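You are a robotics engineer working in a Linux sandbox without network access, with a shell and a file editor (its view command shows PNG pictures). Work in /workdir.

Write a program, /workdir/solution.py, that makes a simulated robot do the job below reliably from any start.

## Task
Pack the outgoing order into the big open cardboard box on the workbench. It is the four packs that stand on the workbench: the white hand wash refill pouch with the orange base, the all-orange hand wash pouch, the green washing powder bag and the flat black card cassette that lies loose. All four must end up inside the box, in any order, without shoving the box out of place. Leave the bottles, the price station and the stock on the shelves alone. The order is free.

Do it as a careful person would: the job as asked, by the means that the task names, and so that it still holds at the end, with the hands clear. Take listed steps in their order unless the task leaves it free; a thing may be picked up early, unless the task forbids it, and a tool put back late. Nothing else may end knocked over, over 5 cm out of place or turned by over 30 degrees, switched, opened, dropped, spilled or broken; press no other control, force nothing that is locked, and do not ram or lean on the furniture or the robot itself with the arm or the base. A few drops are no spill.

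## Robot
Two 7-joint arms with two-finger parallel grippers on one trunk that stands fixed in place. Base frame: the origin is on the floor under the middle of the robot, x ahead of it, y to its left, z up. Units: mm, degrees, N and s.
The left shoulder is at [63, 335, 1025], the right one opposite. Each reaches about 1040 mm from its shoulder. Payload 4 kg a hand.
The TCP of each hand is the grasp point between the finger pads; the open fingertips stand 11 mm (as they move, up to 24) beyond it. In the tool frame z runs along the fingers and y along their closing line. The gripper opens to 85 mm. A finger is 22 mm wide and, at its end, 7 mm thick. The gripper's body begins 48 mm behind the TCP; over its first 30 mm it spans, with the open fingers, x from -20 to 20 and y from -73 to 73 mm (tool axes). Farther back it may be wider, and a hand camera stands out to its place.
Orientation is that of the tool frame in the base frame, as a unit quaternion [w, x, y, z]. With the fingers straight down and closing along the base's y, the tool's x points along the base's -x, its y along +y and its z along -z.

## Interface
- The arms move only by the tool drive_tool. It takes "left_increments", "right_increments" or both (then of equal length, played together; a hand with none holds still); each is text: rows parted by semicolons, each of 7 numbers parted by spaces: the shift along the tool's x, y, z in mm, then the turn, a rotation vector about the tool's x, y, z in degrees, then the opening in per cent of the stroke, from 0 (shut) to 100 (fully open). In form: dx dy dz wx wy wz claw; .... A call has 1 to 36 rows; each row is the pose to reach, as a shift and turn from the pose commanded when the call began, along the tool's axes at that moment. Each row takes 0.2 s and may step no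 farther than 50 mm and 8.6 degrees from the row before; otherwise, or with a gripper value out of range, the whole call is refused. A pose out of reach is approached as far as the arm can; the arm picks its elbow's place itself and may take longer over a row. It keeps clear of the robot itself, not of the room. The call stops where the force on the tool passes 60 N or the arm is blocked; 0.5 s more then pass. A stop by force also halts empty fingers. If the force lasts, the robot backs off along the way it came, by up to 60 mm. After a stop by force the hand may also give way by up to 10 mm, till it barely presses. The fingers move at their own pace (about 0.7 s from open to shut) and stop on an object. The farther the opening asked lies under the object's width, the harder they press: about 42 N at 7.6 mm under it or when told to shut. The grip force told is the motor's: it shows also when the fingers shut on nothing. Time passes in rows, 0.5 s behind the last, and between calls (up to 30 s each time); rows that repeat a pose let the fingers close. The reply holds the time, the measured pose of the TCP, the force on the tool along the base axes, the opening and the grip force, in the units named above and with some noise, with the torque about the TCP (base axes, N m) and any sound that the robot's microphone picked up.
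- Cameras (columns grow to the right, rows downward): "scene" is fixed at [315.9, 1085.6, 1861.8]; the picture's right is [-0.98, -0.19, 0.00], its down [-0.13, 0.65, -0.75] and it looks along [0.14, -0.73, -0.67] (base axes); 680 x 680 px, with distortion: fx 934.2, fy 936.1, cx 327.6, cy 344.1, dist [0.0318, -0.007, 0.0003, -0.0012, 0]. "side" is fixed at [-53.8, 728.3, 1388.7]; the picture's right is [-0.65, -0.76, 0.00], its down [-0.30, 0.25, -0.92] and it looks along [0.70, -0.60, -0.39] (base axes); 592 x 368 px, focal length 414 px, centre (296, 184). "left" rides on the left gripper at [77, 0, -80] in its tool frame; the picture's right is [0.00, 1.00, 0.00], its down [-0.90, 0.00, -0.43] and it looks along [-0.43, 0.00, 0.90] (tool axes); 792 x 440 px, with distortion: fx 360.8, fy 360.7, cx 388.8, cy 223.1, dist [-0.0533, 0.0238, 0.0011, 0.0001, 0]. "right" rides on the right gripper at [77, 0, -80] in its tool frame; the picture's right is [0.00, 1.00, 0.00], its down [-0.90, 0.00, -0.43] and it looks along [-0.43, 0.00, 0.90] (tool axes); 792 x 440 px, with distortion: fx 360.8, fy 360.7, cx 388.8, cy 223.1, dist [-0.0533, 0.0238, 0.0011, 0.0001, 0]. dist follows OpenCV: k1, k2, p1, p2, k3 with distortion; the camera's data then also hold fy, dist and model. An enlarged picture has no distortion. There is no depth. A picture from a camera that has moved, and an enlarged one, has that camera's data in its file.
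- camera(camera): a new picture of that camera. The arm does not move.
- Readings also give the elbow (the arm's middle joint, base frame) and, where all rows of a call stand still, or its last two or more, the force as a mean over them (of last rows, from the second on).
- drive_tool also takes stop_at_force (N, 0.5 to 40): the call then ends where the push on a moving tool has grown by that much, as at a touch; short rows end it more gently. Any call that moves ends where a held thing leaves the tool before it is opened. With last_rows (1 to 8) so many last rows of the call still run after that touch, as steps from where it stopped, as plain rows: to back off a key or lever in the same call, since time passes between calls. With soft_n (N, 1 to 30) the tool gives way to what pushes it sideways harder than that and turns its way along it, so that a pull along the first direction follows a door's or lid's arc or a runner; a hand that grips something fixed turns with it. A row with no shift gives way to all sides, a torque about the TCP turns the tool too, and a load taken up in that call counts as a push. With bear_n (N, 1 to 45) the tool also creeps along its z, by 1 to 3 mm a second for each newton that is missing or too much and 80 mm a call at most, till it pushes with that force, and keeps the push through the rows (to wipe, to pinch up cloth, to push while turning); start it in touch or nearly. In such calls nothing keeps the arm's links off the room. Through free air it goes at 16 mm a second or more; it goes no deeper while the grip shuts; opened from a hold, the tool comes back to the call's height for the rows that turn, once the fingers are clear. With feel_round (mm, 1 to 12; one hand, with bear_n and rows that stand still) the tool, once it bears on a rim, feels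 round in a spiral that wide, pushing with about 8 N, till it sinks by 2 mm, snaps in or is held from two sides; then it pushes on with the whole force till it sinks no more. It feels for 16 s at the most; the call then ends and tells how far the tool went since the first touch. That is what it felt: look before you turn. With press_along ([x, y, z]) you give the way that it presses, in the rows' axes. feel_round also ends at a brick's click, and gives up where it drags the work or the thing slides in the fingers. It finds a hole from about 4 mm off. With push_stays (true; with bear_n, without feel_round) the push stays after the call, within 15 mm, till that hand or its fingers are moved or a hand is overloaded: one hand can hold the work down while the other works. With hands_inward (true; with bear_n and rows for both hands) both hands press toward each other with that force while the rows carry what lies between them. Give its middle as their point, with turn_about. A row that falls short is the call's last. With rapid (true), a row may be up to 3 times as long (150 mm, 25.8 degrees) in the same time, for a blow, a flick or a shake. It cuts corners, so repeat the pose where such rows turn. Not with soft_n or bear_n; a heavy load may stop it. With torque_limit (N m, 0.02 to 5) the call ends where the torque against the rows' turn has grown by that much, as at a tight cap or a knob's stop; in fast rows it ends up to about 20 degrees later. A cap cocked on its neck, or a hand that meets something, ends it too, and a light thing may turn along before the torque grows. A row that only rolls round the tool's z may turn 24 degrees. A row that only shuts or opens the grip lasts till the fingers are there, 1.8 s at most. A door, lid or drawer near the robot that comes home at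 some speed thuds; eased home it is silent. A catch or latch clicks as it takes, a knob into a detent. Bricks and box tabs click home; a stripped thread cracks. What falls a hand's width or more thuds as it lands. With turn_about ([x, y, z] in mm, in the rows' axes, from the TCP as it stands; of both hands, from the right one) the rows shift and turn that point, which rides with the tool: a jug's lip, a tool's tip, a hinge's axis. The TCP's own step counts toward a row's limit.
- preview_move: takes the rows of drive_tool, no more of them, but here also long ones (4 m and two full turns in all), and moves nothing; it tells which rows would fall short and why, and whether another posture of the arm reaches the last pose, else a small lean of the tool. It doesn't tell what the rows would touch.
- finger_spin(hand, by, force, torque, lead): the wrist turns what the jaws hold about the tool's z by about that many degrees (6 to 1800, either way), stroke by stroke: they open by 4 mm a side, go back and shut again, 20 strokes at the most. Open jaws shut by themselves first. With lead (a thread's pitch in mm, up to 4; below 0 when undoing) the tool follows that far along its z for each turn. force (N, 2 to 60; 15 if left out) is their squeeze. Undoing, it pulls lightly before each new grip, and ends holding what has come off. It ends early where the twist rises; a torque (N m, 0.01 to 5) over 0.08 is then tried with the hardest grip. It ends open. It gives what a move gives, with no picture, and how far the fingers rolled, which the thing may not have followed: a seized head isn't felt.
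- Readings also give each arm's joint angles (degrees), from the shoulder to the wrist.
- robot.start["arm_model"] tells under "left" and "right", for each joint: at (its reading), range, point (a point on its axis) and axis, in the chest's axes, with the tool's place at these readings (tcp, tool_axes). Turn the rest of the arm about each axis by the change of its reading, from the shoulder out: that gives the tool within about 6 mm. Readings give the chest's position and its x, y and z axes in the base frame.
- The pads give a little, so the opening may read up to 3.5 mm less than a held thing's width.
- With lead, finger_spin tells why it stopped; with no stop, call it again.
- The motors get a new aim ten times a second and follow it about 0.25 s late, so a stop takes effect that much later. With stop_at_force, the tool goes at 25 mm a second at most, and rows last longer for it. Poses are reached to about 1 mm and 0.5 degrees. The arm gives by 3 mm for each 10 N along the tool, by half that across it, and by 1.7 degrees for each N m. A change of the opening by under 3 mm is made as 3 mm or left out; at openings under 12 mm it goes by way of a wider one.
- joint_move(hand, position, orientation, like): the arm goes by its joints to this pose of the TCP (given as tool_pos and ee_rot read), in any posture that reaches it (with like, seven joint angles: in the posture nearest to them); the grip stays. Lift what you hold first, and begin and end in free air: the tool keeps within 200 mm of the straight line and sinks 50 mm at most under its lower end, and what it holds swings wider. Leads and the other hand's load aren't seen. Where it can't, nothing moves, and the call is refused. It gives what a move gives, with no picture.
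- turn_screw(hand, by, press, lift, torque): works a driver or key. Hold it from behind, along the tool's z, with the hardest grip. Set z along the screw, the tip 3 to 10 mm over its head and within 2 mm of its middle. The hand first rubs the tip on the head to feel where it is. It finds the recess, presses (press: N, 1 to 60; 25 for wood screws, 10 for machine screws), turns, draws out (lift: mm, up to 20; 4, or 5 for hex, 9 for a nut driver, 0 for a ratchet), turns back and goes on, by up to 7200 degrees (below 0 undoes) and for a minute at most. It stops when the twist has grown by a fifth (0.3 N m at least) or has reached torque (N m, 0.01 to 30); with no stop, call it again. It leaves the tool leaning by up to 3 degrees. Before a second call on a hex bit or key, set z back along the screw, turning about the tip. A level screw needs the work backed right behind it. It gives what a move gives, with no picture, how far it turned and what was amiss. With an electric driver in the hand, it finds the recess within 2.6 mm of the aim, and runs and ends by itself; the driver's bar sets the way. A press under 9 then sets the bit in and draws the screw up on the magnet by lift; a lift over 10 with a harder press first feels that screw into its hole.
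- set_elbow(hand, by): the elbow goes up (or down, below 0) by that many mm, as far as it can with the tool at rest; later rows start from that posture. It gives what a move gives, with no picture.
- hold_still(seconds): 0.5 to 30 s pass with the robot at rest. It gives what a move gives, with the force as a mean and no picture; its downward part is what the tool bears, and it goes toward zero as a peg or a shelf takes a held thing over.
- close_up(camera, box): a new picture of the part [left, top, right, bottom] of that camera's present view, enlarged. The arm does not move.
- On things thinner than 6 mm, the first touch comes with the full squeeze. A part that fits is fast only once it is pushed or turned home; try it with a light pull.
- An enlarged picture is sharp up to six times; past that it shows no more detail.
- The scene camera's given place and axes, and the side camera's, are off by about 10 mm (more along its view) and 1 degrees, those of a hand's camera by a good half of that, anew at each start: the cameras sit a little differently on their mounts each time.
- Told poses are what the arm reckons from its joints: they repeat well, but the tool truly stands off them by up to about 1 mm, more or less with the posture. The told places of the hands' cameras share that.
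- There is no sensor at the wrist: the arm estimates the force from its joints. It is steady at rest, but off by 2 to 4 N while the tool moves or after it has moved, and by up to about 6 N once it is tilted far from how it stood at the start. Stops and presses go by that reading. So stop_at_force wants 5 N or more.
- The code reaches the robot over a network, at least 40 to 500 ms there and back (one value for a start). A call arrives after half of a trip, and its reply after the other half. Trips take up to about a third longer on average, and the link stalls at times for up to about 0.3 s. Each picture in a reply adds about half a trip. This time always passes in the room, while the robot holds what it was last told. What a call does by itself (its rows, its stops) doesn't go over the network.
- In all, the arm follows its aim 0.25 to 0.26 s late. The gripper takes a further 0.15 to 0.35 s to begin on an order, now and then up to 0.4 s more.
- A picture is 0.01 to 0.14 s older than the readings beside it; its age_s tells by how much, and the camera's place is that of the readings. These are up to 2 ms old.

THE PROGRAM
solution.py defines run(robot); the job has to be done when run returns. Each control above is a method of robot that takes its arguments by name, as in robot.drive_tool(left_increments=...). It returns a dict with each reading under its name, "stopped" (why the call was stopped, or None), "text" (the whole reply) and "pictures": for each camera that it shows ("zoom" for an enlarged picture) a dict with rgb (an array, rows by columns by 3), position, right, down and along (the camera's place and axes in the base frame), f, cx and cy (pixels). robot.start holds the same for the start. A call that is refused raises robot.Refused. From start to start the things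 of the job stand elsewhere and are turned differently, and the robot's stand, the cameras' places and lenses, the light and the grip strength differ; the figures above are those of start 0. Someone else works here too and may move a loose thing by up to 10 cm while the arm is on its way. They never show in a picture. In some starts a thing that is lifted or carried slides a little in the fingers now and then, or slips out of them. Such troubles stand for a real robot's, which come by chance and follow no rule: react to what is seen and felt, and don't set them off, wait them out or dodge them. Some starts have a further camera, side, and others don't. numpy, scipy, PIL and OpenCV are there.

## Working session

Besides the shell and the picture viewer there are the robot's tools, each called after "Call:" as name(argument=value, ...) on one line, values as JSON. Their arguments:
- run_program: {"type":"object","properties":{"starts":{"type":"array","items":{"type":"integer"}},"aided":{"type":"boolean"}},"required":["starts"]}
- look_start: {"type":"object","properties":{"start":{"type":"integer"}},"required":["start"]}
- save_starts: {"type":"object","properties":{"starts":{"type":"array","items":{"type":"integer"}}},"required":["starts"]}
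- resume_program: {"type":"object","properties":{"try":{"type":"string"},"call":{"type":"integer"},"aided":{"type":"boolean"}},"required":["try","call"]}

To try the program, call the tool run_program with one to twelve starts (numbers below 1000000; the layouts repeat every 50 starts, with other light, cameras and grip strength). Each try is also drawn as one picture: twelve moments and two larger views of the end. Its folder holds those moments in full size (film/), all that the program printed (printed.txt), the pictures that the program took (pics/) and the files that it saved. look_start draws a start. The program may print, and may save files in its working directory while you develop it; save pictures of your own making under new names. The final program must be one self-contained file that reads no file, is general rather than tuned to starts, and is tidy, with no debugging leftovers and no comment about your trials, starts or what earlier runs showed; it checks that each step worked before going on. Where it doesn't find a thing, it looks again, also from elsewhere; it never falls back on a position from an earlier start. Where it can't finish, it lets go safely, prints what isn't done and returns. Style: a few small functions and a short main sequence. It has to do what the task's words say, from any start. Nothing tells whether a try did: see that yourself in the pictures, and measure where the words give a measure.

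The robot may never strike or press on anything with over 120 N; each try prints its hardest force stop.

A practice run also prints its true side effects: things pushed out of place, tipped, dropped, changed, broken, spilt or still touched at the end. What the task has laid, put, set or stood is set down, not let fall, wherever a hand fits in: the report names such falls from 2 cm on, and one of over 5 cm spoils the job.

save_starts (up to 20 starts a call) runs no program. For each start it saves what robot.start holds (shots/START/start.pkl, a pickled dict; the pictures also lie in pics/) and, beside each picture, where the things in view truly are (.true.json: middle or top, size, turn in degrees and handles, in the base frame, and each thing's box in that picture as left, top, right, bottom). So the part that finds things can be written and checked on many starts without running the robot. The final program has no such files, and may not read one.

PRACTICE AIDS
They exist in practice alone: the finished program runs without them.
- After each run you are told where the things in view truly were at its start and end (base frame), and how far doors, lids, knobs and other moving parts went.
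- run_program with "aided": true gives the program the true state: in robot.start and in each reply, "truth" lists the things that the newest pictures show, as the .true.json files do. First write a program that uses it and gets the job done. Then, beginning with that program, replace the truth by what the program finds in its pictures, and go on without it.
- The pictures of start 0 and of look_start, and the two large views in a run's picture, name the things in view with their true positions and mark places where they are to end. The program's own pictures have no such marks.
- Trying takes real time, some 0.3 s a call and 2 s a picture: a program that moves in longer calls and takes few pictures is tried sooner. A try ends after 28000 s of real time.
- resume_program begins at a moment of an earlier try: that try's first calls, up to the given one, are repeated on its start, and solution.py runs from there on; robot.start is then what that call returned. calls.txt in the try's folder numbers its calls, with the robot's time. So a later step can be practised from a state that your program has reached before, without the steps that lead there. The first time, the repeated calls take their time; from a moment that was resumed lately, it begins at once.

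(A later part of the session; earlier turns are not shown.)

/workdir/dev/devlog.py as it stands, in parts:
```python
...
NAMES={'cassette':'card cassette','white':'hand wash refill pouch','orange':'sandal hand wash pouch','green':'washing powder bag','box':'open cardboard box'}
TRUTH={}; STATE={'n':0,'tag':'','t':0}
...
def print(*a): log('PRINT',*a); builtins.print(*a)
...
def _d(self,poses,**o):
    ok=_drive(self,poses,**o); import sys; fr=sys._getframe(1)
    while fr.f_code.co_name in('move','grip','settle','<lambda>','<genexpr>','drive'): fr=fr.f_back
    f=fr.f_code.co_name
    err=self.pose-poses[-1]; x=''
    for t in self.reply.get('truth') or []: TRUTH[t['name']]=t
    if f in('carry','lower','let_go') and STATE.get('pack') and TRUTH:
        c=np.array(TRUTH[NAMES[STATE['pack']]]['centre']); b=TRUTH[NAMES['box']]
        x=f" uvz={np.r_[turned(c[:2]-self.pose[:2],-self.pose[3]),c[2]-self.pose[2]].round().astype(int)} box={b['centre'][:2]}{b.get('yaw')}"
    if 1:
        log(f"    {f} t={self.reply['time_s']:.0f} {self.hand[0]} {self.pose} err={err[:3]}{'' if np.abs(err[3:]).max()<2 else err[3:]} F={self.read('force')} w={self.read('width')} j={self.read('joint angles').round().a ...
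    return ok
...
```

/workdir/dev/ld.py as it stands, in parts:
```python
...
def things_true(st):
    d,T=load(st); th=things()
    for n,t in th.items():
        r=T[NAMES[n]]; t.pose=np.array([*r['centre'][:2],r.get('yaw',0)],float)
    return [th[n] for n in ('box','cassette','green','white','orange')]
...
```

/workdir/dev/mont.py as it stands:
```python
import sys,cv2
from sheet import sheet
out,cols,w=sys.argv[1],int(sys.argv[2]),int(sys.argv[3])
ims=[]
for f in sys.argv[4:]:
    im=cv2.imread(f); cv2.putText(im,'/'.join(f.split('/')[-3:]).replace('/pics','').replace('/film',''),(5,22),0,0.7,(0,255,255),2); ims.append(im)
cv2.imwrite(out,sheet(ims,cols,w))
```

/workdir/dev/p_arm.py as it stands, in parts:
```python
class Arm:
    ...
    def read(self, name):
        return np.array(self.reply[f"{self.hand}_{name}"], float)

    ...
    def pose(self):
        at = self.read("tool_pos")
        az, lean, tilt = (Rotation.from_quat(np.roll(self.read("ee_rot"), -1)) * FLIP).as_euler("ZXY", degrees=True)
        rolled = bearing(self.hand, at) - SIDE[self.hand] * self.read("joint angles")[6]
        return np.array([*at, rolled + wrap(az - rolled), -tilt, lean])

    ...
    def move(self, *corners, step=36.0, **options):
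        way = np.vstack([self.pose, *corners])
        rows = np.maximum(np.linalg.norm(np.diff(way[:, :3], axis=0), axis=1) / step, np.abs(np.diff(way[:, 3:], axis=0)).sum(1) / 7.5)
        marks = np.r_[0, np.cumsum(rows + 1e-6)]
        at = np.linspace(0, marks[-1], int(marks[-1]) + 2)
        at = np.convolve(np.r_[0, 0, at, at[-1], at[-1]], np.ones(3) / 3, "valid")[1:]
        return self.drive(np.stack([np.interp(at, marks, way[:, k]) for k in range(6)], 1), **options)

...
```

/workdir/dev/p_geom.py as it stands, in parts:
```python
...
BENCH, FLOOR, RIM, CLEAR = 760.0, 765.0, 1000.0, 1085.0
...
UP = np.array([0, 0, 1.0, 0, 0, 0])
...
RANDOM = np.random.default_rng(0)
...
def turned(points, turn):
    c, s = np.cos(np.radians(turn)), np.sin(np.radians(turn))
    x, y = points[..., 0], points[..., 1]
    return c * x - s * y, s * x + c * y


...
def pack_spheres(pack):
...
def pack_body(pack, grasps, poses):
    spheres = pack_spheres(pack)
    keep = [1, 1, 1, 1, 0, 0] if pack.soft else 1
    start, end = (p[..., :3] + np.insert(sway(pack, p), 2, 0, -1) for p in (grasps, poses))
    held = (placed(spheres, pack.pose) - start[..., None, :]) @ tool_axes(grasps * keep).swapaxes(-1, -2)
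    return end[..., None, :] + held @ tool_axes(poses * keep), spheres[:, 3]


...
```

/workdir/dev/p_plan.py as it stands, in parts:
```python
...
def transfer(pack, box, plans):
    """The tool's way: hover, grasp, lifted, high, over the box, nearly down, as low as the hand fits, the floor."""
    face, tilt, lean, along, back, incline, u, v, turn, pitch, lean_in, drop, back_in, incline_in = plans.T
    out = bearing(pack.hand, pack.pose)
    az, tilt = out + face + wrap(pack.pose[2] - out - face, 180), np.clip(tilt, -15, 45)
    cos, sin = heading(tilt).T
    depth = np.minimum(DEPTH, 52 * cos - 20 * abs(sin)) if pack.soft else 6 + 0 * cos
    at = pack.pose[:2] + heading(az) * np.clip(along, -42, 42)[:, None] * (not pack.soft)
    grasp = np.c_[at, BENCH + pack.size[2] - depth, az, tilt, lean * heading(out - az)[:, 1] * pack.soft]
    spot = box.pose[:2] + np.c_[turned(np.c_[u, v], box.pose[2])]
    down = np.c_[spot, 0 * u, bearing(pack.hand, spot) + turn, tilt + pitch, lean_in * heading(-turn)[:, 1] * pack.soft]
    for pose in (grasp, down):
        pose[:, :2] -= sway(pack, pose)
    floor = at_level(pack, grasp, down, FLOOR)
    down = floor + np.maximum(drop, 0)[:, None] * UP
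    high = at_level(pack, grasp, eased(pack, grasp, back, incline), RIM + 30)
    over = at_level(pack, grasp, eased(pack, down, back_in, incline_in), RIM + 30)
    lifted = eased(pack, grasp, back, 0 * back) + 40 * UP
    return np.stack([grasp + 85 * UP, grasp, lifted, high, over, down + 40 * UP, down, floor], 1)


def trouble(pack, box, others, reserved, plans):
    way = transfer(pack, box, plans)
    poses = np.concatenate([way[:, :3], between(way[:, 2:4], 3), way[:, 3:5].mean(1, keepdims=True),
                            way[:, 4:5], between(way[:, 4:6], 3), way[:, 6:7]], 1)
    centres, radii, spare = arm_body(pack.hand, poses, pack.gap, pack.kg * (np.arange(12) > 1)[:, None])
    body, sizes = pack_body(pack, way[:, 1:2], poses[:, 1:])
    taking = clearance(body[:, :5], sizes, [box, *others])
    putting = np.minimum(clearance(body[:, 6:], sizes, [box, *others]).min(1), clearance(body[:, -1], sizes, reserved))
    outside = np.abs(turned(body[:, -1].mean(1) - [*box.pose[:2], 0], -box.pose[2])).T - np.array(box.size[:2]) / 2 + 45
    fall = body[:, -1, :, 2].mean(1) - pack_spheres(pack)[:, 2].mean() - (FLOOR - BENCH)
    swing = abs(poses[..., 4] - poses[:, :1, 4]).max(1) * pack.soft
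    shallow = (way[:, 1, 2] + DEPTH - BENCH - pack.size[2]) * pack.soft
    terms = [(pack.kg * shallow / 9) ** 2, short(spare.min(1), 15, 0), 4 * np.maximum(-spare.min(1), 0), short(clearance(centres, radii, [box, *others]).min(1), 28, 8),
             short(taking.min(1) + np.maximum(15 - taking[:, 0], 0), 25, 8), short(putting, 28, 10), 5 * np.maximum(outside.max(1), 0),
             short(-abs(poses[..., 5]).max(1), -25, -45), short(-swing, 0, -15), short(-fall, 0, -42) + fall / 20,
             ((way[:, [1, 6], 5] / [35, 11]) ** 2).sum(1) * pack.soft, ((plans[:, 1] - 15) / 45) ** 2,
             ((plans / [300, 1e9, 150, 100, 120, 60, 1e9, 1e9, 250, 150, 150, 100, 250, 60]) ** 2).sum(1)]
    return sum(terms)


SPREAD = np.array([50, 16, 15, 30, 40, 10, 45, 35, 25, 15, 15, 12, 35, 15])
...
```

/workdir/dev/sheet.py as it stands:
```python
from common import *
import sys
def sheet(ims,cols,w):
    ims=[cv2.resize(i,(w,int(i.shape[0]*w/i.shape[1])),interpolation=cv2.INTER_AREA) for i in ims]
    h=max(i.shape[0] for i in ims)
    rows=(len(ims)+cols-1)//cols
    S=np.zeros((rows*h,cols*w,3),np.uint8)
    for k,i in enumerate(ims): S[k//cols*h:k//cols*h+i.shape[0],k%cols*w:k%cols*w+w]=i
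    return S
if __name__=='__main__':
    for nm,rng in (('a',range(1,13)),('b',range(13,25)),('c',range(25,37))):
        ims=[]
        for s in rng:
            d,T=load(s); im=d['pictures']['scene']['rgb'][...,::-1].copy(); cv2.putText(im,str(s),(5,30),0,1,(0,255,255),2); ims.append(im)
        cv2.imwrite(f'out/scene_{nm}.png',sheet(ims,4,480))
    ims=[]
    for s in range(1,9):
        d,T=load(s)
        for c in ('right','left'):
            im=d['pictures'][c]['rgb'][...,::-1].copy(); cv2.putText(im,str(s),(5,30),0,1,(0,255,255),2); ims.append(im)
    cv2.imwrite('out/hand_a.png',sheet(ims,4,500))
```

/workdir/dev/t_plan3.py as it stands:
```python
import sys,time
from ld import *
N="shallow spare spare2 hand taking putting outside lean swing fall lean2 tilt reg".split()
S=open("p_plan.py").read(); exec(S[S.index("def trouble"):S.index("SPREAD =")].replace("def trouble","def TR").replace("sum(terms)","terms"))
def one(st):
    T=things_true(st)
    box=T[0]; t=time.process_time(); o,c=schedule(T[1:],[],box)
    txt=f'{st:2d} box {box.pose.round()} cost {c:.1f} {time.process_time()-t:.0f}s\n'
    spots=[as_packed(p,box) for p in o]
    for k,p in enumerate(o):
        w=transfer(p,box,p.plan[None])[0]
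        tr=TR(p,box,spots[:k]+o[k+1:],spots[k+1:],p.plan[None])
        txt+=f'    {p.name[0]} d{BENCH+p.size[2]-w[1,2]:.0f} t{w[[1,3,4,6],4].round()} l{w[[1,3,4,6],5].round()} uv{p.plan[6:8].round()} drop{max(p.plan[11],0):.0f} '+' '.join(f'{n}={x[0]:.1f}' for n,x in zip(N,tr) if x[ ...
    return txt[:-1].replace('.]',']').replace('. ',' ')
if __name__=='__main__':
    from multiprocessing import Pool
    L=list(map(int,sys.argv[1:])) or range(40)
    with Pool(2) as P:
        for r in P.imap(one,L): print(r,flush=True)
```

Call:
resume_program(try="054_start32", call=164, aided=true)

```text
start 32: the program ran to its end; ended at 431 s after 7 calls; force stops 0; side effects: stock pouch was dropped, not set down; hand wash refill pouch was let fall 6 cm into its place; picture: runs/055_start32/film.png
truly, at the start (base frame, mm): card cassette middle [571.0, 438.0, 775.0], turned 13.0 degrees; open cardboard box middle [650.0, 45.0, 880.0], turned -58.0 degrees; sandal hand wash pouch middle [513.0, -552.0, 872.0], turned 77.0 degrees; washing powder bag middle [778.0, 392.0, 870.0], turned -160.0 degrees; hand wash refill pouch middle [733.0, -318.0, 872.0], turned -37.0 degrees
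truly, at the end (base frame, mm): card cassette middle [644.0, 140.0, 781.0], turned -15.0 degrees; open cardboard box middle [650.0, 45.0, 880.0], turned -58.0 degrees; sandal hand wash pouch middle [513.0, -552.0, 872.0], turned 77.0 degrees; washing powder bag middle [584.0, 68.0, 875.0]; hand wash refill pouch middle [642.0, 3.0, 814.0]; bottle cap middle [970.0, 370.0, 942.0], turned -110.0 degrees
truly, parts that move: price station power key slides from 0 (shut) to 2 (open) mm: -0 at the start, -0 to -0 on the way, -0 at the end; left workbench drawer slides from 0 (shut) to 475 (open) mm: 0 at the start, 0 to 0 on the way, 0 at the end; middle workbench drawer slides from 0 (shut) to 475 (open) mm: 0 at the start, 0 to 0 on the way, 0 at the end; price station lid turns from 0 (shut) to 92 (open) degrees: -0 at the start, -0 to -0 on the way, -0 at the end; price station print key slides from 0 (shut) to 2 (open) mm: -0 at the start, -0 to -0 on the way, -0 at the end; right workbench drawer slides from 0 (shut) to 475 (open) mm: 0 at the start, 0 to 0 on the way, 0 at the end
start [7.323e+02 5.700e+00 9.601e+02 8.700e+00 1.990e+01 7.000e-01] 4.8 [-0.7 -0.5 -3.4] {'name': 'hand wash refill pouch', 'centre': [739.0, 2.0, 879.0], 'corners': [[832.0, 12.0, 800.0], [639.0, -9.0, 956.0], [640.0, -12.0, 956.0], [820.0, -14.0, 793.0]], 'top_z': 991.0}
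look [7.323e+02 5.700e+00 9.601e+02 8.700e+00 1.990e+01 7.000e-01] 4.8 [-0.7 -0.5 -3.4] {'name': 'hand wash refill pouch', 'centre': [740.0, 3.0, 879.0], 'corners': [[833.0, 10.0, 799.0], [639.0, -1.0, 957.0], [640.0, -4.0, 957.0], [810.0, -24.0, 789.0]], 'top_z': 991.0}
look [7.323e+02 5.700e+00 9.601e+02 8.700e+00 1.990e+01 7.000e-01] 4.8 [-0.7 -0.5 -3.4] {'name': 'hand wash refill pouch', 'centre': [740.0, 3.0, 879.0], 'corners': [[833.0, 10.0, 799.0], [639.0, -1.0, 957.0], [640.0, -4.0, 957.0], [810.0, -24.0, 789.0]], 'top_z': 990.0}
open [7.326e+02 5.400e+00 9.606e+02 8.700e+00 1.960e+01 7.000e-01] 55.2 [-1.5  2.2 -0.9] {'name': 'hand wash refill pouch', 'centre': [642.0, 4.0, 814.0], 'corners': [[754.0, 37.0, 821.0], [533.0, 21.0, 877.0], [531.0, -14.0, 771.0], [754.0, -25.0, 809.0]], 'top_z': 878.0}
```

```bash
cd /workdir/dev && python mont.py out/a.png 2 700 ../runs/055_start32/l0.png ../runs/055_start32/l1.png ../runs/055_start32/z.png ../runs/055_start32/l2.png
```

```text
(no output)
```

View /workdir/dev/out/a.png

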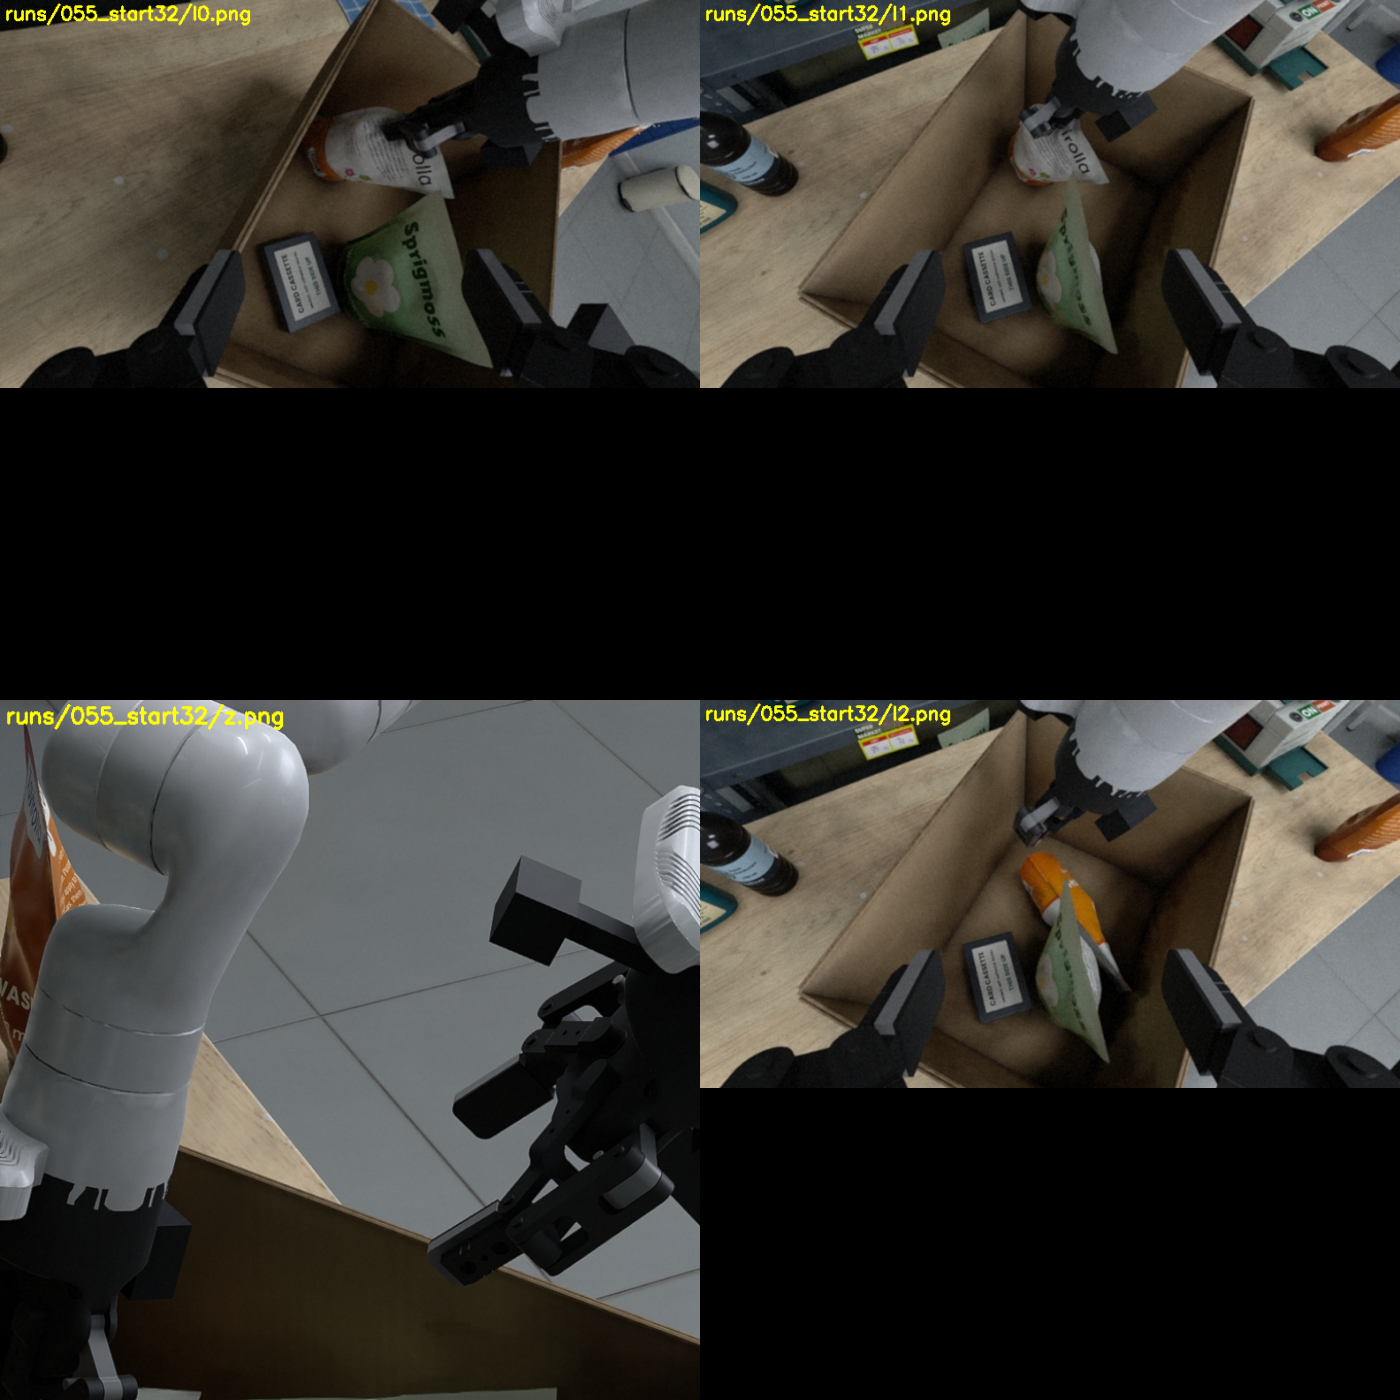

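```bash
cd /workdir/dev; cat > x7.py <<'E'

np.set_printoptions(precision=1,suppress=True,linewidth=200)
def run(robot):
    a=Arm(robot,'right'); a.gap=0
    def tell(tag):
        T={t['name']:t for t in a.reply.get('truth') or []}; t=T.get('hand wash refill pouch'); p=a.pose
        rel=lambda c:np.r_[turned(np.array(c[:2])-p[:2],-p[3]),c[2]-p[2]].round().astype(int).tolist()
        print(tag,a.reply['time_s'],p.round(),a.read('width'),a.read('force'),t and (rel(t['centre']),[rel(c) for c in t['corners']],round(t['top_z']-p[2])))
    tell('start')
    high=np.array([724.5,-324.7,1212,-39.7,22,8.3]); g=a.pose
    a.move(g+[-9,0,40,0,0,0],high,step=28); tell('high')
    a.move(np.array([644,-42,1211,9,22,1.]),step=28); tell('over')
    a.move(np.array([733,4,986,9,20,0.]),step=20); tell('near')
E
cat p_geom.py p_see.py p_plan.py p_arm.py x7.py > ../solution.py
```

```text
(no output)
```

Call:
resume_program(try="054_start32", call=159, aided=true)

```text
start 32: the program ran to its end; ended at 419 s after 3 calls; force stops 0; side effects: stock pouch is still touched; picture: runs/056_start32/film.png
truly, at the start (base frame, mm): card cassette middle [571.0, 438.0, 775.0], turned 13.0 degrees; open cardboard box middle [650.0, 45.0, 880.0], turned -58.0 degrees; sandal hand wash pouch middle [513.0, -552.0, 872.0], turned 77.0 degrees; washing powder bag middle [778.0, 392.0, 870.0], turned -160.0 degrees; hand wash refill pouch middle [733.0, -318.0, 872.0], turned -37.0 degrees
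truly, at the end (base frame, mm): card cassette middle [644.0, 140.0, 781.0], turned -15.0 degrees; open cardboard box middle [650.0, 45.0, 880.0], turned -58.0 degrees; sandal hand wash pouch middle [513.0, -552.0, 872.0], turned 77.0 degrees; washing powder bag middle [585.0, 66.0, 875.0]; hand wash refill pouch middle [730.0, 6.0, 905.0]; middle workbench drawer middle [632.0, -130.0, 638.0], slid to 0.0 (shut 0.0, open 475.0); bottle cap middle [970.0, 370.0, 942.0], turned -110.0 degrees
truly, parts that move: price station power key slides from 0 (shut) to 2 (open) mm: -0 at the start, -0 to -0 on the way, -0 at the end; left workbench drawer slides from 0 (shut) to 475 (open) mm: 0 at the start, 0 to 0 on the way, 0 at the end; middle workbench drawer slides from 0 (shut) to 475 (open) mm: 0 at the start, 0 to 0 on the way, 0 at the end; price station lid turns from 0 (shut) to 92 (open) degrees: -0 at the start, -0 to -0 on the way, -0 at the end; price station print key slides from 0 (shut) to 2 (open) mm: -0 at the start, -0 to -0 on the way, -0 at the end; right workbench drawer slides from 0 (shut) to 475 (open) mm: 0 at the start, 0 to 0 on the way, 0 at the end
start 408.4 [ 734. -325.  940.  -40.   17.    4.] 3.6 [-0.6  2.1  1.3] ([-5, 2, -68], [[56, 6, 43], [-7, 40, -99], [-65, -3, 29], [19, -30, -84]], 44)
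high 411.6 [ 724. -323. 1212.  -39.   22.    8.] 1.5 [-0.6  0.5 -7.7] ([-2, 2, -78], [[59, 11, -185], [-26, 31, -96], [-72, -5, 30], [31, -26, -171]], 37)
over 415.1 [ 645.  -42. 1210.    9.   22.    1.] 1.5 [ 0.4  0.6 -8.9] ([-3, -5, -77], [[49, -17, -185], [39, 31, 28], [-70, -7, 32], [-32, -42, -157]], 34)
near 419.0 [733.   4. 986.   9.  20.   0.] 1.5 [-0.6  1.3 -7.1] ([-4, 3, -81], [[56, 1, -189], [-1, 39, -114], [-71, 8, 28], [12, -31, -160]], 33)
```

```bash
cd /workdir/dev && cat > uv.py <<'E'
import sys,re,glob
name=sys.argv[1]
for run in sys.argv[2:]:
  for d in sorted(glob.glob(f'/workdir/runs/{run}*'),key=lambda d:(d.split('_')[0],int(d.split('start')[1]))):
    try: L=open(d+'/log.txt').read().split('\n')
    except OSError: continue
    for i,l in enumerate(L):
        if l.startswith(f'TAKE {name} -> True'):
            out=[]
            for m in L[i+1:]:
                if not m.lstrip().startswith(('carry','lower')): break
                u=re.search(r'uvz=\[([^\]]*)\]',m); sk=re.search(r'ext=(\S+)',m)
                if u: out.append(','.join(u[1].split())+(' e'+sk[1] if sk else '')+' w'+re.search(r' w=(\S+)',m)[1])
            print(d.split('/')[-1].replace('start',''),'gf',L[i-1].split()[-1],' | '.join(out))
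E
python uv.py cassette 047 051 052 053 054 | sed -E 's/ w7[345]\.[0-9]//g'
```

```text
047_18 gf sw=3 -22,0,-8 | -18,-2,-16 | -22,1,-10 | -23,1,-9
047_22 gf sw=-1 40,3,-90 w39.5
047_22 gf sw=-1 42,0,-10 | 43,0,0 | 42,1,-10 | 42,0,-10 | 42,1,-10
051_10 gf 38.9 -5,-1,-9 | -4,-1,-9 | -3,-2,-9 | -4,-1,-9 | -4,-2,-9 | -3,-2,-9
051_11 gf 41.9 1,1,-9 | 1,0,-9 | 3,0,-8 | 1,-1,-10 | 1,0,-9 | 1,0,-9
051_12 gf 25.9 -6,0,-9 | -6,0,-9 | -6,0,-10 | -7,-1,-9 | -7,-1,-9 | -7,0,-9
051_13 gf 20.9 -11,0,-9 | -12,0,-8 | -11,0,-9 | -11,0,-8 | -11,0,-9 | -11,0,-9
051_18 gf 30.9 40,1,-11 | 40,-1,-9 | 40,2,-5 | 38,1,-12 | 38,1,-11 | 38,1,-11
051_35 gf 34.7 38,0,-10 | 38,2,-9 | 39,0,-3 | 39,0,-10 | 39,0,-10 | 39,1,-10
052_14 gf 37.9 -16,0,-9 | -16,0,-9 | -16,0,-10 | -16,0,-9 | -16,0,-9 | -16,0,-9
052_15 gf 25.4 43,-1,-10 | 43,0,-10 | 43,1,-13 | 42,0,-17 | 42,0,-16 | 42,0,-10
052_16 gf 22.7 -10,0,-10 | -9,0,-10 | -9,1,-12 | -9,1,-12 | -9,1,-10 | -9,1,-11
052_17 gf 32.1 -6,0,-9 | -7,0,-9 | -6,0,-9 | -7,0,-12 | -6,0,-12 | -7,0,-12
052_19 gf 30.9 -2,-1,-9 | -2,-1,-19 | -2,1,-19 | -2,1,-19 | -3,1,-19 | -2,1,-18
052_20 gf 31.0 14,-1,-9 | 15,0,-8 | 14,-1,-9 | 14,-1,-11 | 14,-1,-11 | 14,-1,-12
052_21 gf 22.6 9,0,-9 | 9,0,-10 | 9,-1,-9 | 9,0,-9 | 9,0,-9 | 9,-1,-9
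052_23 gf 29.5 -1,0,-8 | 0,-1,-8 | -1,0,-9 | -1,0,-8 | 0,-1,-9 | 0,-1,-8
053_24 gf 39.6 19,0,-10 | 19,0,-11 | 21,1,4 | 21,0,-2 | 21,0,-2 | 22,0,-2
053_25 gf 44.3 3,1,-9 | 7,-7,-128 w6.5
053_26 gf 42.3 0,-1,-9 | 0,-2,-9 | 0,-1,-10 | -1,-2,-9 | -1,-1,-9 | -1,-1,-9
053_27 gf 39.5 3,0,-9 | 3,1,-8 | 3,0,-8 | 3,-1,-8 | 3,-1,-8 | 4,-1,-8
053_28 gf 30.8 -7,0,-9 | -7,0,-9 | -6,0,-15 | -8,0,-14 | -8,0,-13 | -7,0,-14
053_29 gf 38.5 0,0,-10 | -1,0,-10 | 0,1,-9 | 1,1,-10 | 0,1,-9 | 1,1,-9
053_32 gf 19.4 -1,0,-9 | -3,-1,-153 w3.2
053_33 gf 42.7 21,0,-9 | 21,0,-9 | 22,0,-5 | 20,-1,-9 | 20,-1,-8 | 20,-1,-9
053_34 gf 32.7 11,0,-8 | 11,0,-8 | 12,-2,-12 | 10,-1,-17 | 11,-1,-17 | 11,-1,-17
054_25 gf 44.3 0,1,-10 | 1,-1,-10 | 0,0,-10 | 0,0,-10 | 0,1,-10
054_27 gf 39.5 3,1,-9 | 2,1,-9 | 3,1,-9 | 3,1,-9 | 3,1,-9
054_31 gf 43.2 11,0,-18 | 15,1,-15 | 11,0,-18 | 11,0,-18 | 11,0,-18
054_32 gf 20.0 0,-7,-119 w3.2
054_32 gf 20.3 -3,3,-133 w37.9
054_32 gf 19.7 3,0,-10 | 4,0,-9 | 4,1,-9 | 3,0,-9 | 3,0,-9
054_33 gf 42.3 25,-2,-13 | 28,0,-3 | 26,0,-8 | 27,0,-8 | 26,0,-8
054_34 gf 32.2 12,1,-15 | 13,0,-12 | 12,0,-15 | 12,-1,-15 | 11,0,-15
```

```bash
cd /workdir/dev && python - <<'E'
s=open('p_plan.py').read()
s=s.replace("down = floor + np.maximum(drop, 0)[:, None] * UP","down = floor + np.maximum(drop, 0)[:, None] * UP * (not pack.soft)")
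open('p_plan.py','w').write(s)
s=open('devlog.py').read()
s=s.replace('''        x=f" uvz=''','''        cu=turned(np.array(TRUTH[NAMES[STATE['pack']]].get('corners',[c]))-self.pose[:3],-self.pose[3])[0]
        x=f" ext={cu.min():.0f}:{cu.max():.0f} uvz=''')
open('devlog.py','w').write(s)
E
export OMP_NUM_THREADS=1; time python t_plan3.py 31 38 24 15 8 5 22 30 35 18 33 14
```

```text
31 box [829 -27  79] cost 17.7 48s
    c d6 t[22 21 44 32] l[ 0 -2  5  0] uv[ 43 -30] drop0 hand=0.7 putting=0.5
    w d41 t[22 23 28 22] l[-1 -4 -5 -4] uv[-92   9] drop8 
    o d37 t[27 23 36 20] l[ 2 -4 -1 -0] uv[-26  56] drop0 shallow=0.6
    g d25 t[42 40 39 29] l[ -8 -22 -19 -12] uv[114  51] drop0 shallow=6.4 spare=1.0 hand=6.8 putting=0.9 swing=0.7 lean2=1.3
38 box [917  77  75] cost 38.0 77s
    c d6 t[-15 -29  49  39] l[-0 -7  0  0] uv[ 39 -27] drop5 spare=1.0 hand=4.2 fall=3.1 reg=0.5
    g d47 t[5 2 4 4] l[12 26 39 39] uv[20 87] drop0 hand=20.2 putting=2.6 lean=0.5 lean2=13.0
    w d23 t[45 59 58 56] l[  6 -11  -3  -3] uv[-132   -7] drop15 shallow=4.1 spare=0.9 hand=23.9 putting=7.3 swing=0.9
    o d23 t[45 40 54 55] l[11 14 -0 -1] uv[-78  38] drop0 shallow=4.1 spare=0.9 hand=9.6 putting=5.5
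24 box [ 912   29 -157] cost 26.2 57s
    c d6 t[17 29 51 35] l[-0 21 -5  0] uv[-12 -32] drop4 hand=0.9 fall=1.1
    w d28 t[39 43 46 29] l[ 6 10  7  3] uv[115  22] drop8 shallow=2.5 spare=0.9 hand=1.0 putting=12.8
    g d29 t[38 45 42 32] l[ 6 14 -0 -0] uv[111 -67] drop0 shallow=4.5 spare=1.0 hand=12.7 putting=3.8
    o d32 t[35 23 48 42] l[-0 -2 -1 -2] uv[112  90] drop0 shallow=1.7 hand=14.5 putting=8.8 swing=0.7
15 box [888  71 -87] cost 24.1 60s
    c d6 t[10  8 49 37] l[-0  3  3  0] uv[-34  47] drop0 fall=1.3
    w d23 t[45 46 51 32] l[ 7 17 -4 -2] uv[107 -65] drop0 shallow=4.1 spare=1.0 hand=1.1 putting=1.0 swing=0.8
    g d23 t[45 38 44 33] l[ -4  -2 -23 -13] uv[-118  -52] drop0 shallow=8.1 spare=1.0 hand=10.1 putting=2.2 swing=0.7 lean2=1.4
    o d23 t[45 40 57 58] l[2 6 2 2] uv[ 22 -57] drop0 shallow=4.1 spare=0.6 hand=10.9 putting=1.5 swing=0.7
 8 box [869  80 -97] cost 19.3 55s
    c d6 t[22 21 40 27] l[-0 -4  3  0] uv[-39  16] drop0 hand=0.6
    w d32 t[34 29 40 41] l[-5  0 -8 -8] uv[ 98 -10] drop0 shallow=1.5 spare=0.9 hand=0.9 putting=1.3 lean2=0.5
    g d27 t[40 37 42 28] l[ -4 -22 -24 -16] uv[-102  -51] drop0 shallow=5.5 spare=1.0 hand=8.1 putting=1.0 swing=0.6 lean2=2.2 reg=0.5
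    o d23 t[45 50 48 33] l[-2  5  0  0] uv[ 49 -65] drop0 shallow=4.1 spare=1.0 hand=4.2 putting=1.0 swing=0.6
 5 box [810  41 145] cost 4.2 12s
    c d6 t[23 23 37 27] l[-0 -0 -1  0] uv[-57  17] drop0 putting=0.9
    g d37 t[28 28 41 43] l[ 1 -1 -2 -2] uv[ 20 -57] drop0 shallow=1.4 spare=0.9 putting=3.6 swing=1.0
    w d37 t[28 30 37 19] l[-10 -20   0  -0] uv[39 63] drop11 shallow=0.7 hand=0.6 putting=9.3
    o d37 t[27 24 37 26] l[-1 -4 -4  3] uv[117  27] drop0 shallow=0.7 hand=0.9 putting=0.8
22 box [863  28  29] cost 9.6 49s
    c d6 t[31 31 41 32] l[ 0 -3 -2  0] uv[  3 -21] drop0 
    g d28 t[39 36 44 33] l[ 0 -4  4  7] uv[-70  63] drop22 shallow=5.1 spare=1.0 hand=1.0 putting=1.0 reg=0.7
    w d32 t[34 36 43 25] l[ 6  9  3 -3] uv[-114  -83] drop5 shallow=1.5 hand=1.0 putting=1.7
    o d33 t[32 31 40 24] l[ -3 -19   7  -0] uv[-107   -4] drop2 shallow=1.3 hand=1.0 putting=1.0
30 box [858 -36  10] cost 31.5 51s
    c d6 t[33 33 49 33] l[ 0  1 -4  0] uv[27 33] drop0 putting=0.6
    w d35 t[30 37 39 21] l[3 1 3 8] uv[-122   90] drop10 shallow=1.0 hand=1.0 putting=9.1 lean2=0.5
    o d38 t[26 30 35 19] l[ 1  3 10 -3] uv[-110  -78] drop0 shallow=0.6 hand=0.6 putting=1.0
    g d25 t[43 47 53 57] l[ 0 15 -3 -3] uv[-74  -7] drop0 shallow=6.7 spare=1.0 hand=21.1 putting=1.0 swing=1.0
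35 box [857  99   0] cost 8.3 42s
    c d6 t[31 32 39 31] l[ 0  9 -1  0] uv[54 22] drop0 putting=0.6
    g d38 t[26 33 33 26] l[14 17  9  7] uv[-55  62] drop0 shallow=1.2 spare=0.7 hand=0.9 putting=3.3 lean2=0.6
    w d26 t[41 39 49 48] l[ -0  -1 -13 -13] uv[-36 -75] drop0 shallow=3.0 spare=1.0 hand=1.2 putting=0.8 lean2=1.4
    o d27 t[40 42 47 28] l[-1 -9  6  2] uv[-104  -14] drop28 shallow=2.7 spare=1.0 hand=1.0 putting=1.0 swing=0.6
18 box [852  48 145] cost 12.3 46s
    c d6 t[34 33 43 34] l[0 1 2 0] uv[-53  43] drop0 putting=0.8
    g d38 t[26 32 38 39] l[ 0  1 -3 -4] uv[ 76 -59] drop0 shallow=1.1 spare=1.0 hand=1.0 putting=0.6 swing=0.7
    w d35 t[30 25 39 22] l[-1 -2  1  1] uv[107  67] drop3 shallow=1.0 hand=1.0 putting=3.2
    o d23 t[45 52 52 46] l[ 5 -9 -0  0] uv[ 9 18] drop0 shallow=4.1 spare=1.0 hand=5.3 putting=1.0
33 box [834  76 -89] cost 6.3 32s
    c d6 t[27 28 39 28] l[-0  1 -5  0] uv[-96  50] drop0 putting=6.0
    g d35 t[30 42 41 44] l[ -2 -13  -0   0] uv[-22  -4] drop15 shallow=1.9 spare=1.0 putting=5.1 swing=0.9
    w d32 t[33 35 41 42] l[ 5 13 -9 -9] uv[118  -3] drop4 shallow=1.5 spare=0.7 hand=1.0 putting=1.0 lean2=0.7
    o d28 t[39 39 47 28] l[-1  4  9  2] uv[ 49 -56] drop0 shallow=2.5 spare=0.9 hand=1.0 putting=1.0 swing=0.5
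14 box [724 135 -85] cost 3.0 7s
    c d6 t[18 19 19 18] l[ 0  4 -1  0] uv[-93  41] drop0 
    g d46 t[14 16 17 11] l[-17 -26   3  -0] uv[-22 -40] drop4 putting=0.5
    w d36 t[29 34 38 32] l[  1  -1 -10  -8] uv[97 54] drop0 shallow=0.8 spare=0.5 putting=0.5 lean2=0.5
    o d43 t[18 19 27  8] l[ 7  6 -6 -2] uv[102 -59] drop0 putting=0.5
real	4m37.823s
user	8m19.812s
sys	0m38.813s
```

```bash
cd /workdir/dev && python - <<'E'
s=open('p_plan.py').read()
s=s.replace("down = floor + np.maximum(drop, 0)[:, None] * UP * (not pack.soft)","down = floor + np.maximum(drop, 0)[:, None] * UP")
s=s.replace("body, sizes = pack_body(pack, way[:, 1:2], poses[:, 1:])","body, sizes = pack_body(pack, way[:, 1:2], np.concatenate([poses[:, 1:-1], way[:, 7:]], 1))")
s=s.replace("fall = body[:, -1, :, 2].mean(1) - pack_spheres(pack)[:, 2].mean() - (FLOOR - BENCH)","fall = body[:, -1, :, 2].mean(1) - pack_spheres(pack)[:, 2].mean() - (FLOOR - BENCH) + way[:, 6, 2] - way[:, 7, 2]")
open('p_plan.py','w').write(s)
E
cat > t_prof.py <<'E'
from ld import *
import cProfile,pstats
T=things_true(38); box=T[0]; p=T[2]; plans=np.array([0,20,5,0,20,5,50,50,0,0,0,0,10,10])+SPREAD*RANDOM.standard_normal((120,14))
def f():
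    for _ in range(50): trouble(p,box,[T[1],T[3],T[4]],[T[3]],plans)
cProfile.run('f()','out/prof'); pstats.Stats('out/prof').sort_stats('tottime').print_stats(10)
E
export OMP_NUM_THREADS=1; python t_prof.py | tail -18 | cut -c1-130;  time python t_plan3.py 31 38 24 15 8 30
```

```text
         186604 function calls in 0.821 seconds

   Ordered by: internal time
   List reduced from 113 to 10 due to restriction <10>

   ncalls  tottime  percall  cumtime  percall filename:lineno(function)
      200    0.348    0.002    0.459    0.002 <string>:141(clearance)
     1450    0.085    0.000    0.085    0.000 <string>:48(turned)
       50    0.039    0.001    0.128    0.003 <string>:173(arm_body)
     1500    0.026    0.000    0.037    0.000 <string>:97(<genexpr>)
      200    0.026    0.000    0.128    0.001 <string>:190(pack_body)
       50    0.024    0.000    0.820    0.016 <string>:42(trouble)
     1100    0.019    0.000    0.019    0.000 {method 'reduce' of 'numpy.ufunc' objects}


31 box [829 -27  79] cost 6.7 36s
    c d6 t[26 28 38 27] l[-0  5  5  0] uv[17 -2] drop0 hand=0.6 putting=0.6
    w d40 t[23 25 31 16] l[-1 -6 -2  0] uv[-77  49] drop0 putting=0.6
    g d37 t[27 28 39 37] l[-1  9 -2 -1] uv[111  40] drop31 shallow=1.3 spare=0.9 hand=0.8 putting=0.7 swing=0.7 fall=2.1
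    o d35 t[30 31 38 37] l[-1 -0 -2 -2] uv[-101  -53] drop13 shallow=1.0 hand=0.7 fall=0.8
38 box [917  77  75] cost 30.2 52s
    w d31 t[36 40 49 41] l[-1 -6 -1 -1] uv[-105   75] drop37 shallow=1.9 hand=0.9 putting=6.6 swing=0.8 fall=2.6
    c d6 t[-15  -9  46  40] l[ 0  2 -0  0] uv[ 77 -26] drop5 spare=1.0 hand=4.7 putting=0.5 fall=3.1 tilt=0.5 reg=0.7
    g d23 t[45 47 56 58] l[ -6 -17  12  12] uv[ 3 60] drop42 shallow=8.1 spare=1.0 hand=1.0 putting=14.0 swing=0.7 fall=3.1 lean2=1.3
    o d23 t[45 44 57 55] l[3 4 0 0] uv[-126   -7] drop42 shallow=4.1 spare=1.0 hand=0.9 putting=4.4 swing=0.7 fall=3.1
24 box [ 912   29 -157] cost 14.4 53s
    c d6 t[33 39 48 37] l[ 0 13 -0  0] uv[15 23] drop18 hand=0.9 putting=0.7 fall=1.3
    w d26 t[41 46 50 52] l[-4 -0  4  4] uv[ 58 -86] drop38 shallow=3.1 spare=1.0 hand=0.8 putting=0.8 swing=0.5 fall=2.7
    g d31 t[35 41 47 46] l[ 2 10 -0 -0] uv[114 -15] drop39 shallow=3.4 spare=0.9 hand=1.0 putting=5.3 swing=0.6 fall=2.8
    o d30 t[36 33 49 40] l[-3 -3  2 -2] uv[109  83] drop22 shallow=2.0 hand=0.9 putting=3.6 swing=0.7 fall=1.4
15 box [888  71 -87] cost 7.9 49s
    c d6 t[25 27 36 28] l[ 0 -6  3  0] uv[-44   6] drop0 spare=0.5 hand=0.7 putting=2.8
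    w d33 t[33 34 43 40] l[ 1 17 -8 -8] uv[119 -44] drop26 shallow=1.4 hand=0.9 putting=0.8 fall=1.7
    g d35 t[30 36 42 41] l[-1 -3  2  2] uv[-117  -41] drop35 shallow=2.1 spare=0.8 hand=0.9 putting=0.8 swing=0.6 fall=2.4
    o d28 t[39 40 50 42] l[-4 -5 -3 -2] uv[ 44 -62] drop26 shallow=2.5 spare=0.8 hand=0.6 putting=0.9 swing=0.6 fall=1.7
 8 box [869  80 -97] cost 7.1 40s
    c d6 t[26 29 41 26] l[0 8 3 0] uv[-50  14] drop0 hand=0.7
    g d37 t[27 28 38 35] l[  2   8 -10  -8] uv[-112  -48] drop27 shallow=1.4 spare=1.0 hand=0.8 putting=0.8 swing=0.5 fall=1.8 lean2=0.6
    w d35 t[31 27 41 41] l[ 0  4 -6 -6] uv[ 92 -15] drop0 shallow=1.1 spare=0.9 hand=0.8 putting=0.7
    o d30 t[36 36 47 39] l[-0 -0  0  1] uv[ 34 -64] drop22 shallow=1.9 spare=0.7 hand=0.8 putting=0.7 swing=0.6 fall=1.4
30 box [858 -36  10] cost 6.6 41s
    c d6 t[31 30 47 32] l[ 0 -3 -4  0] uv[17 34] drop0 
    g d37 t[28 31 40 36] l[ 1 13 -0 -1] uv[-108   16] drop31 shallow=1.4 spare=0.6 hand=0.9 putting=1.6 swing=0.6 fall=2.1
    w d31 t[35 35 49 47] l[-2 -2 -3 -3] uv[  5 -60] drop5 shallow=1.7 hand=0.8 putting=0.7 swing=0.9
    o d40 t[24 23 32 17] l[ 2  2 15  1] uv[-115  -79] drop12 hand=0.9 putting=3.4 fall=0.7
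real	2m24.268s
user	4m9.347s
sys	0m22.148s
```

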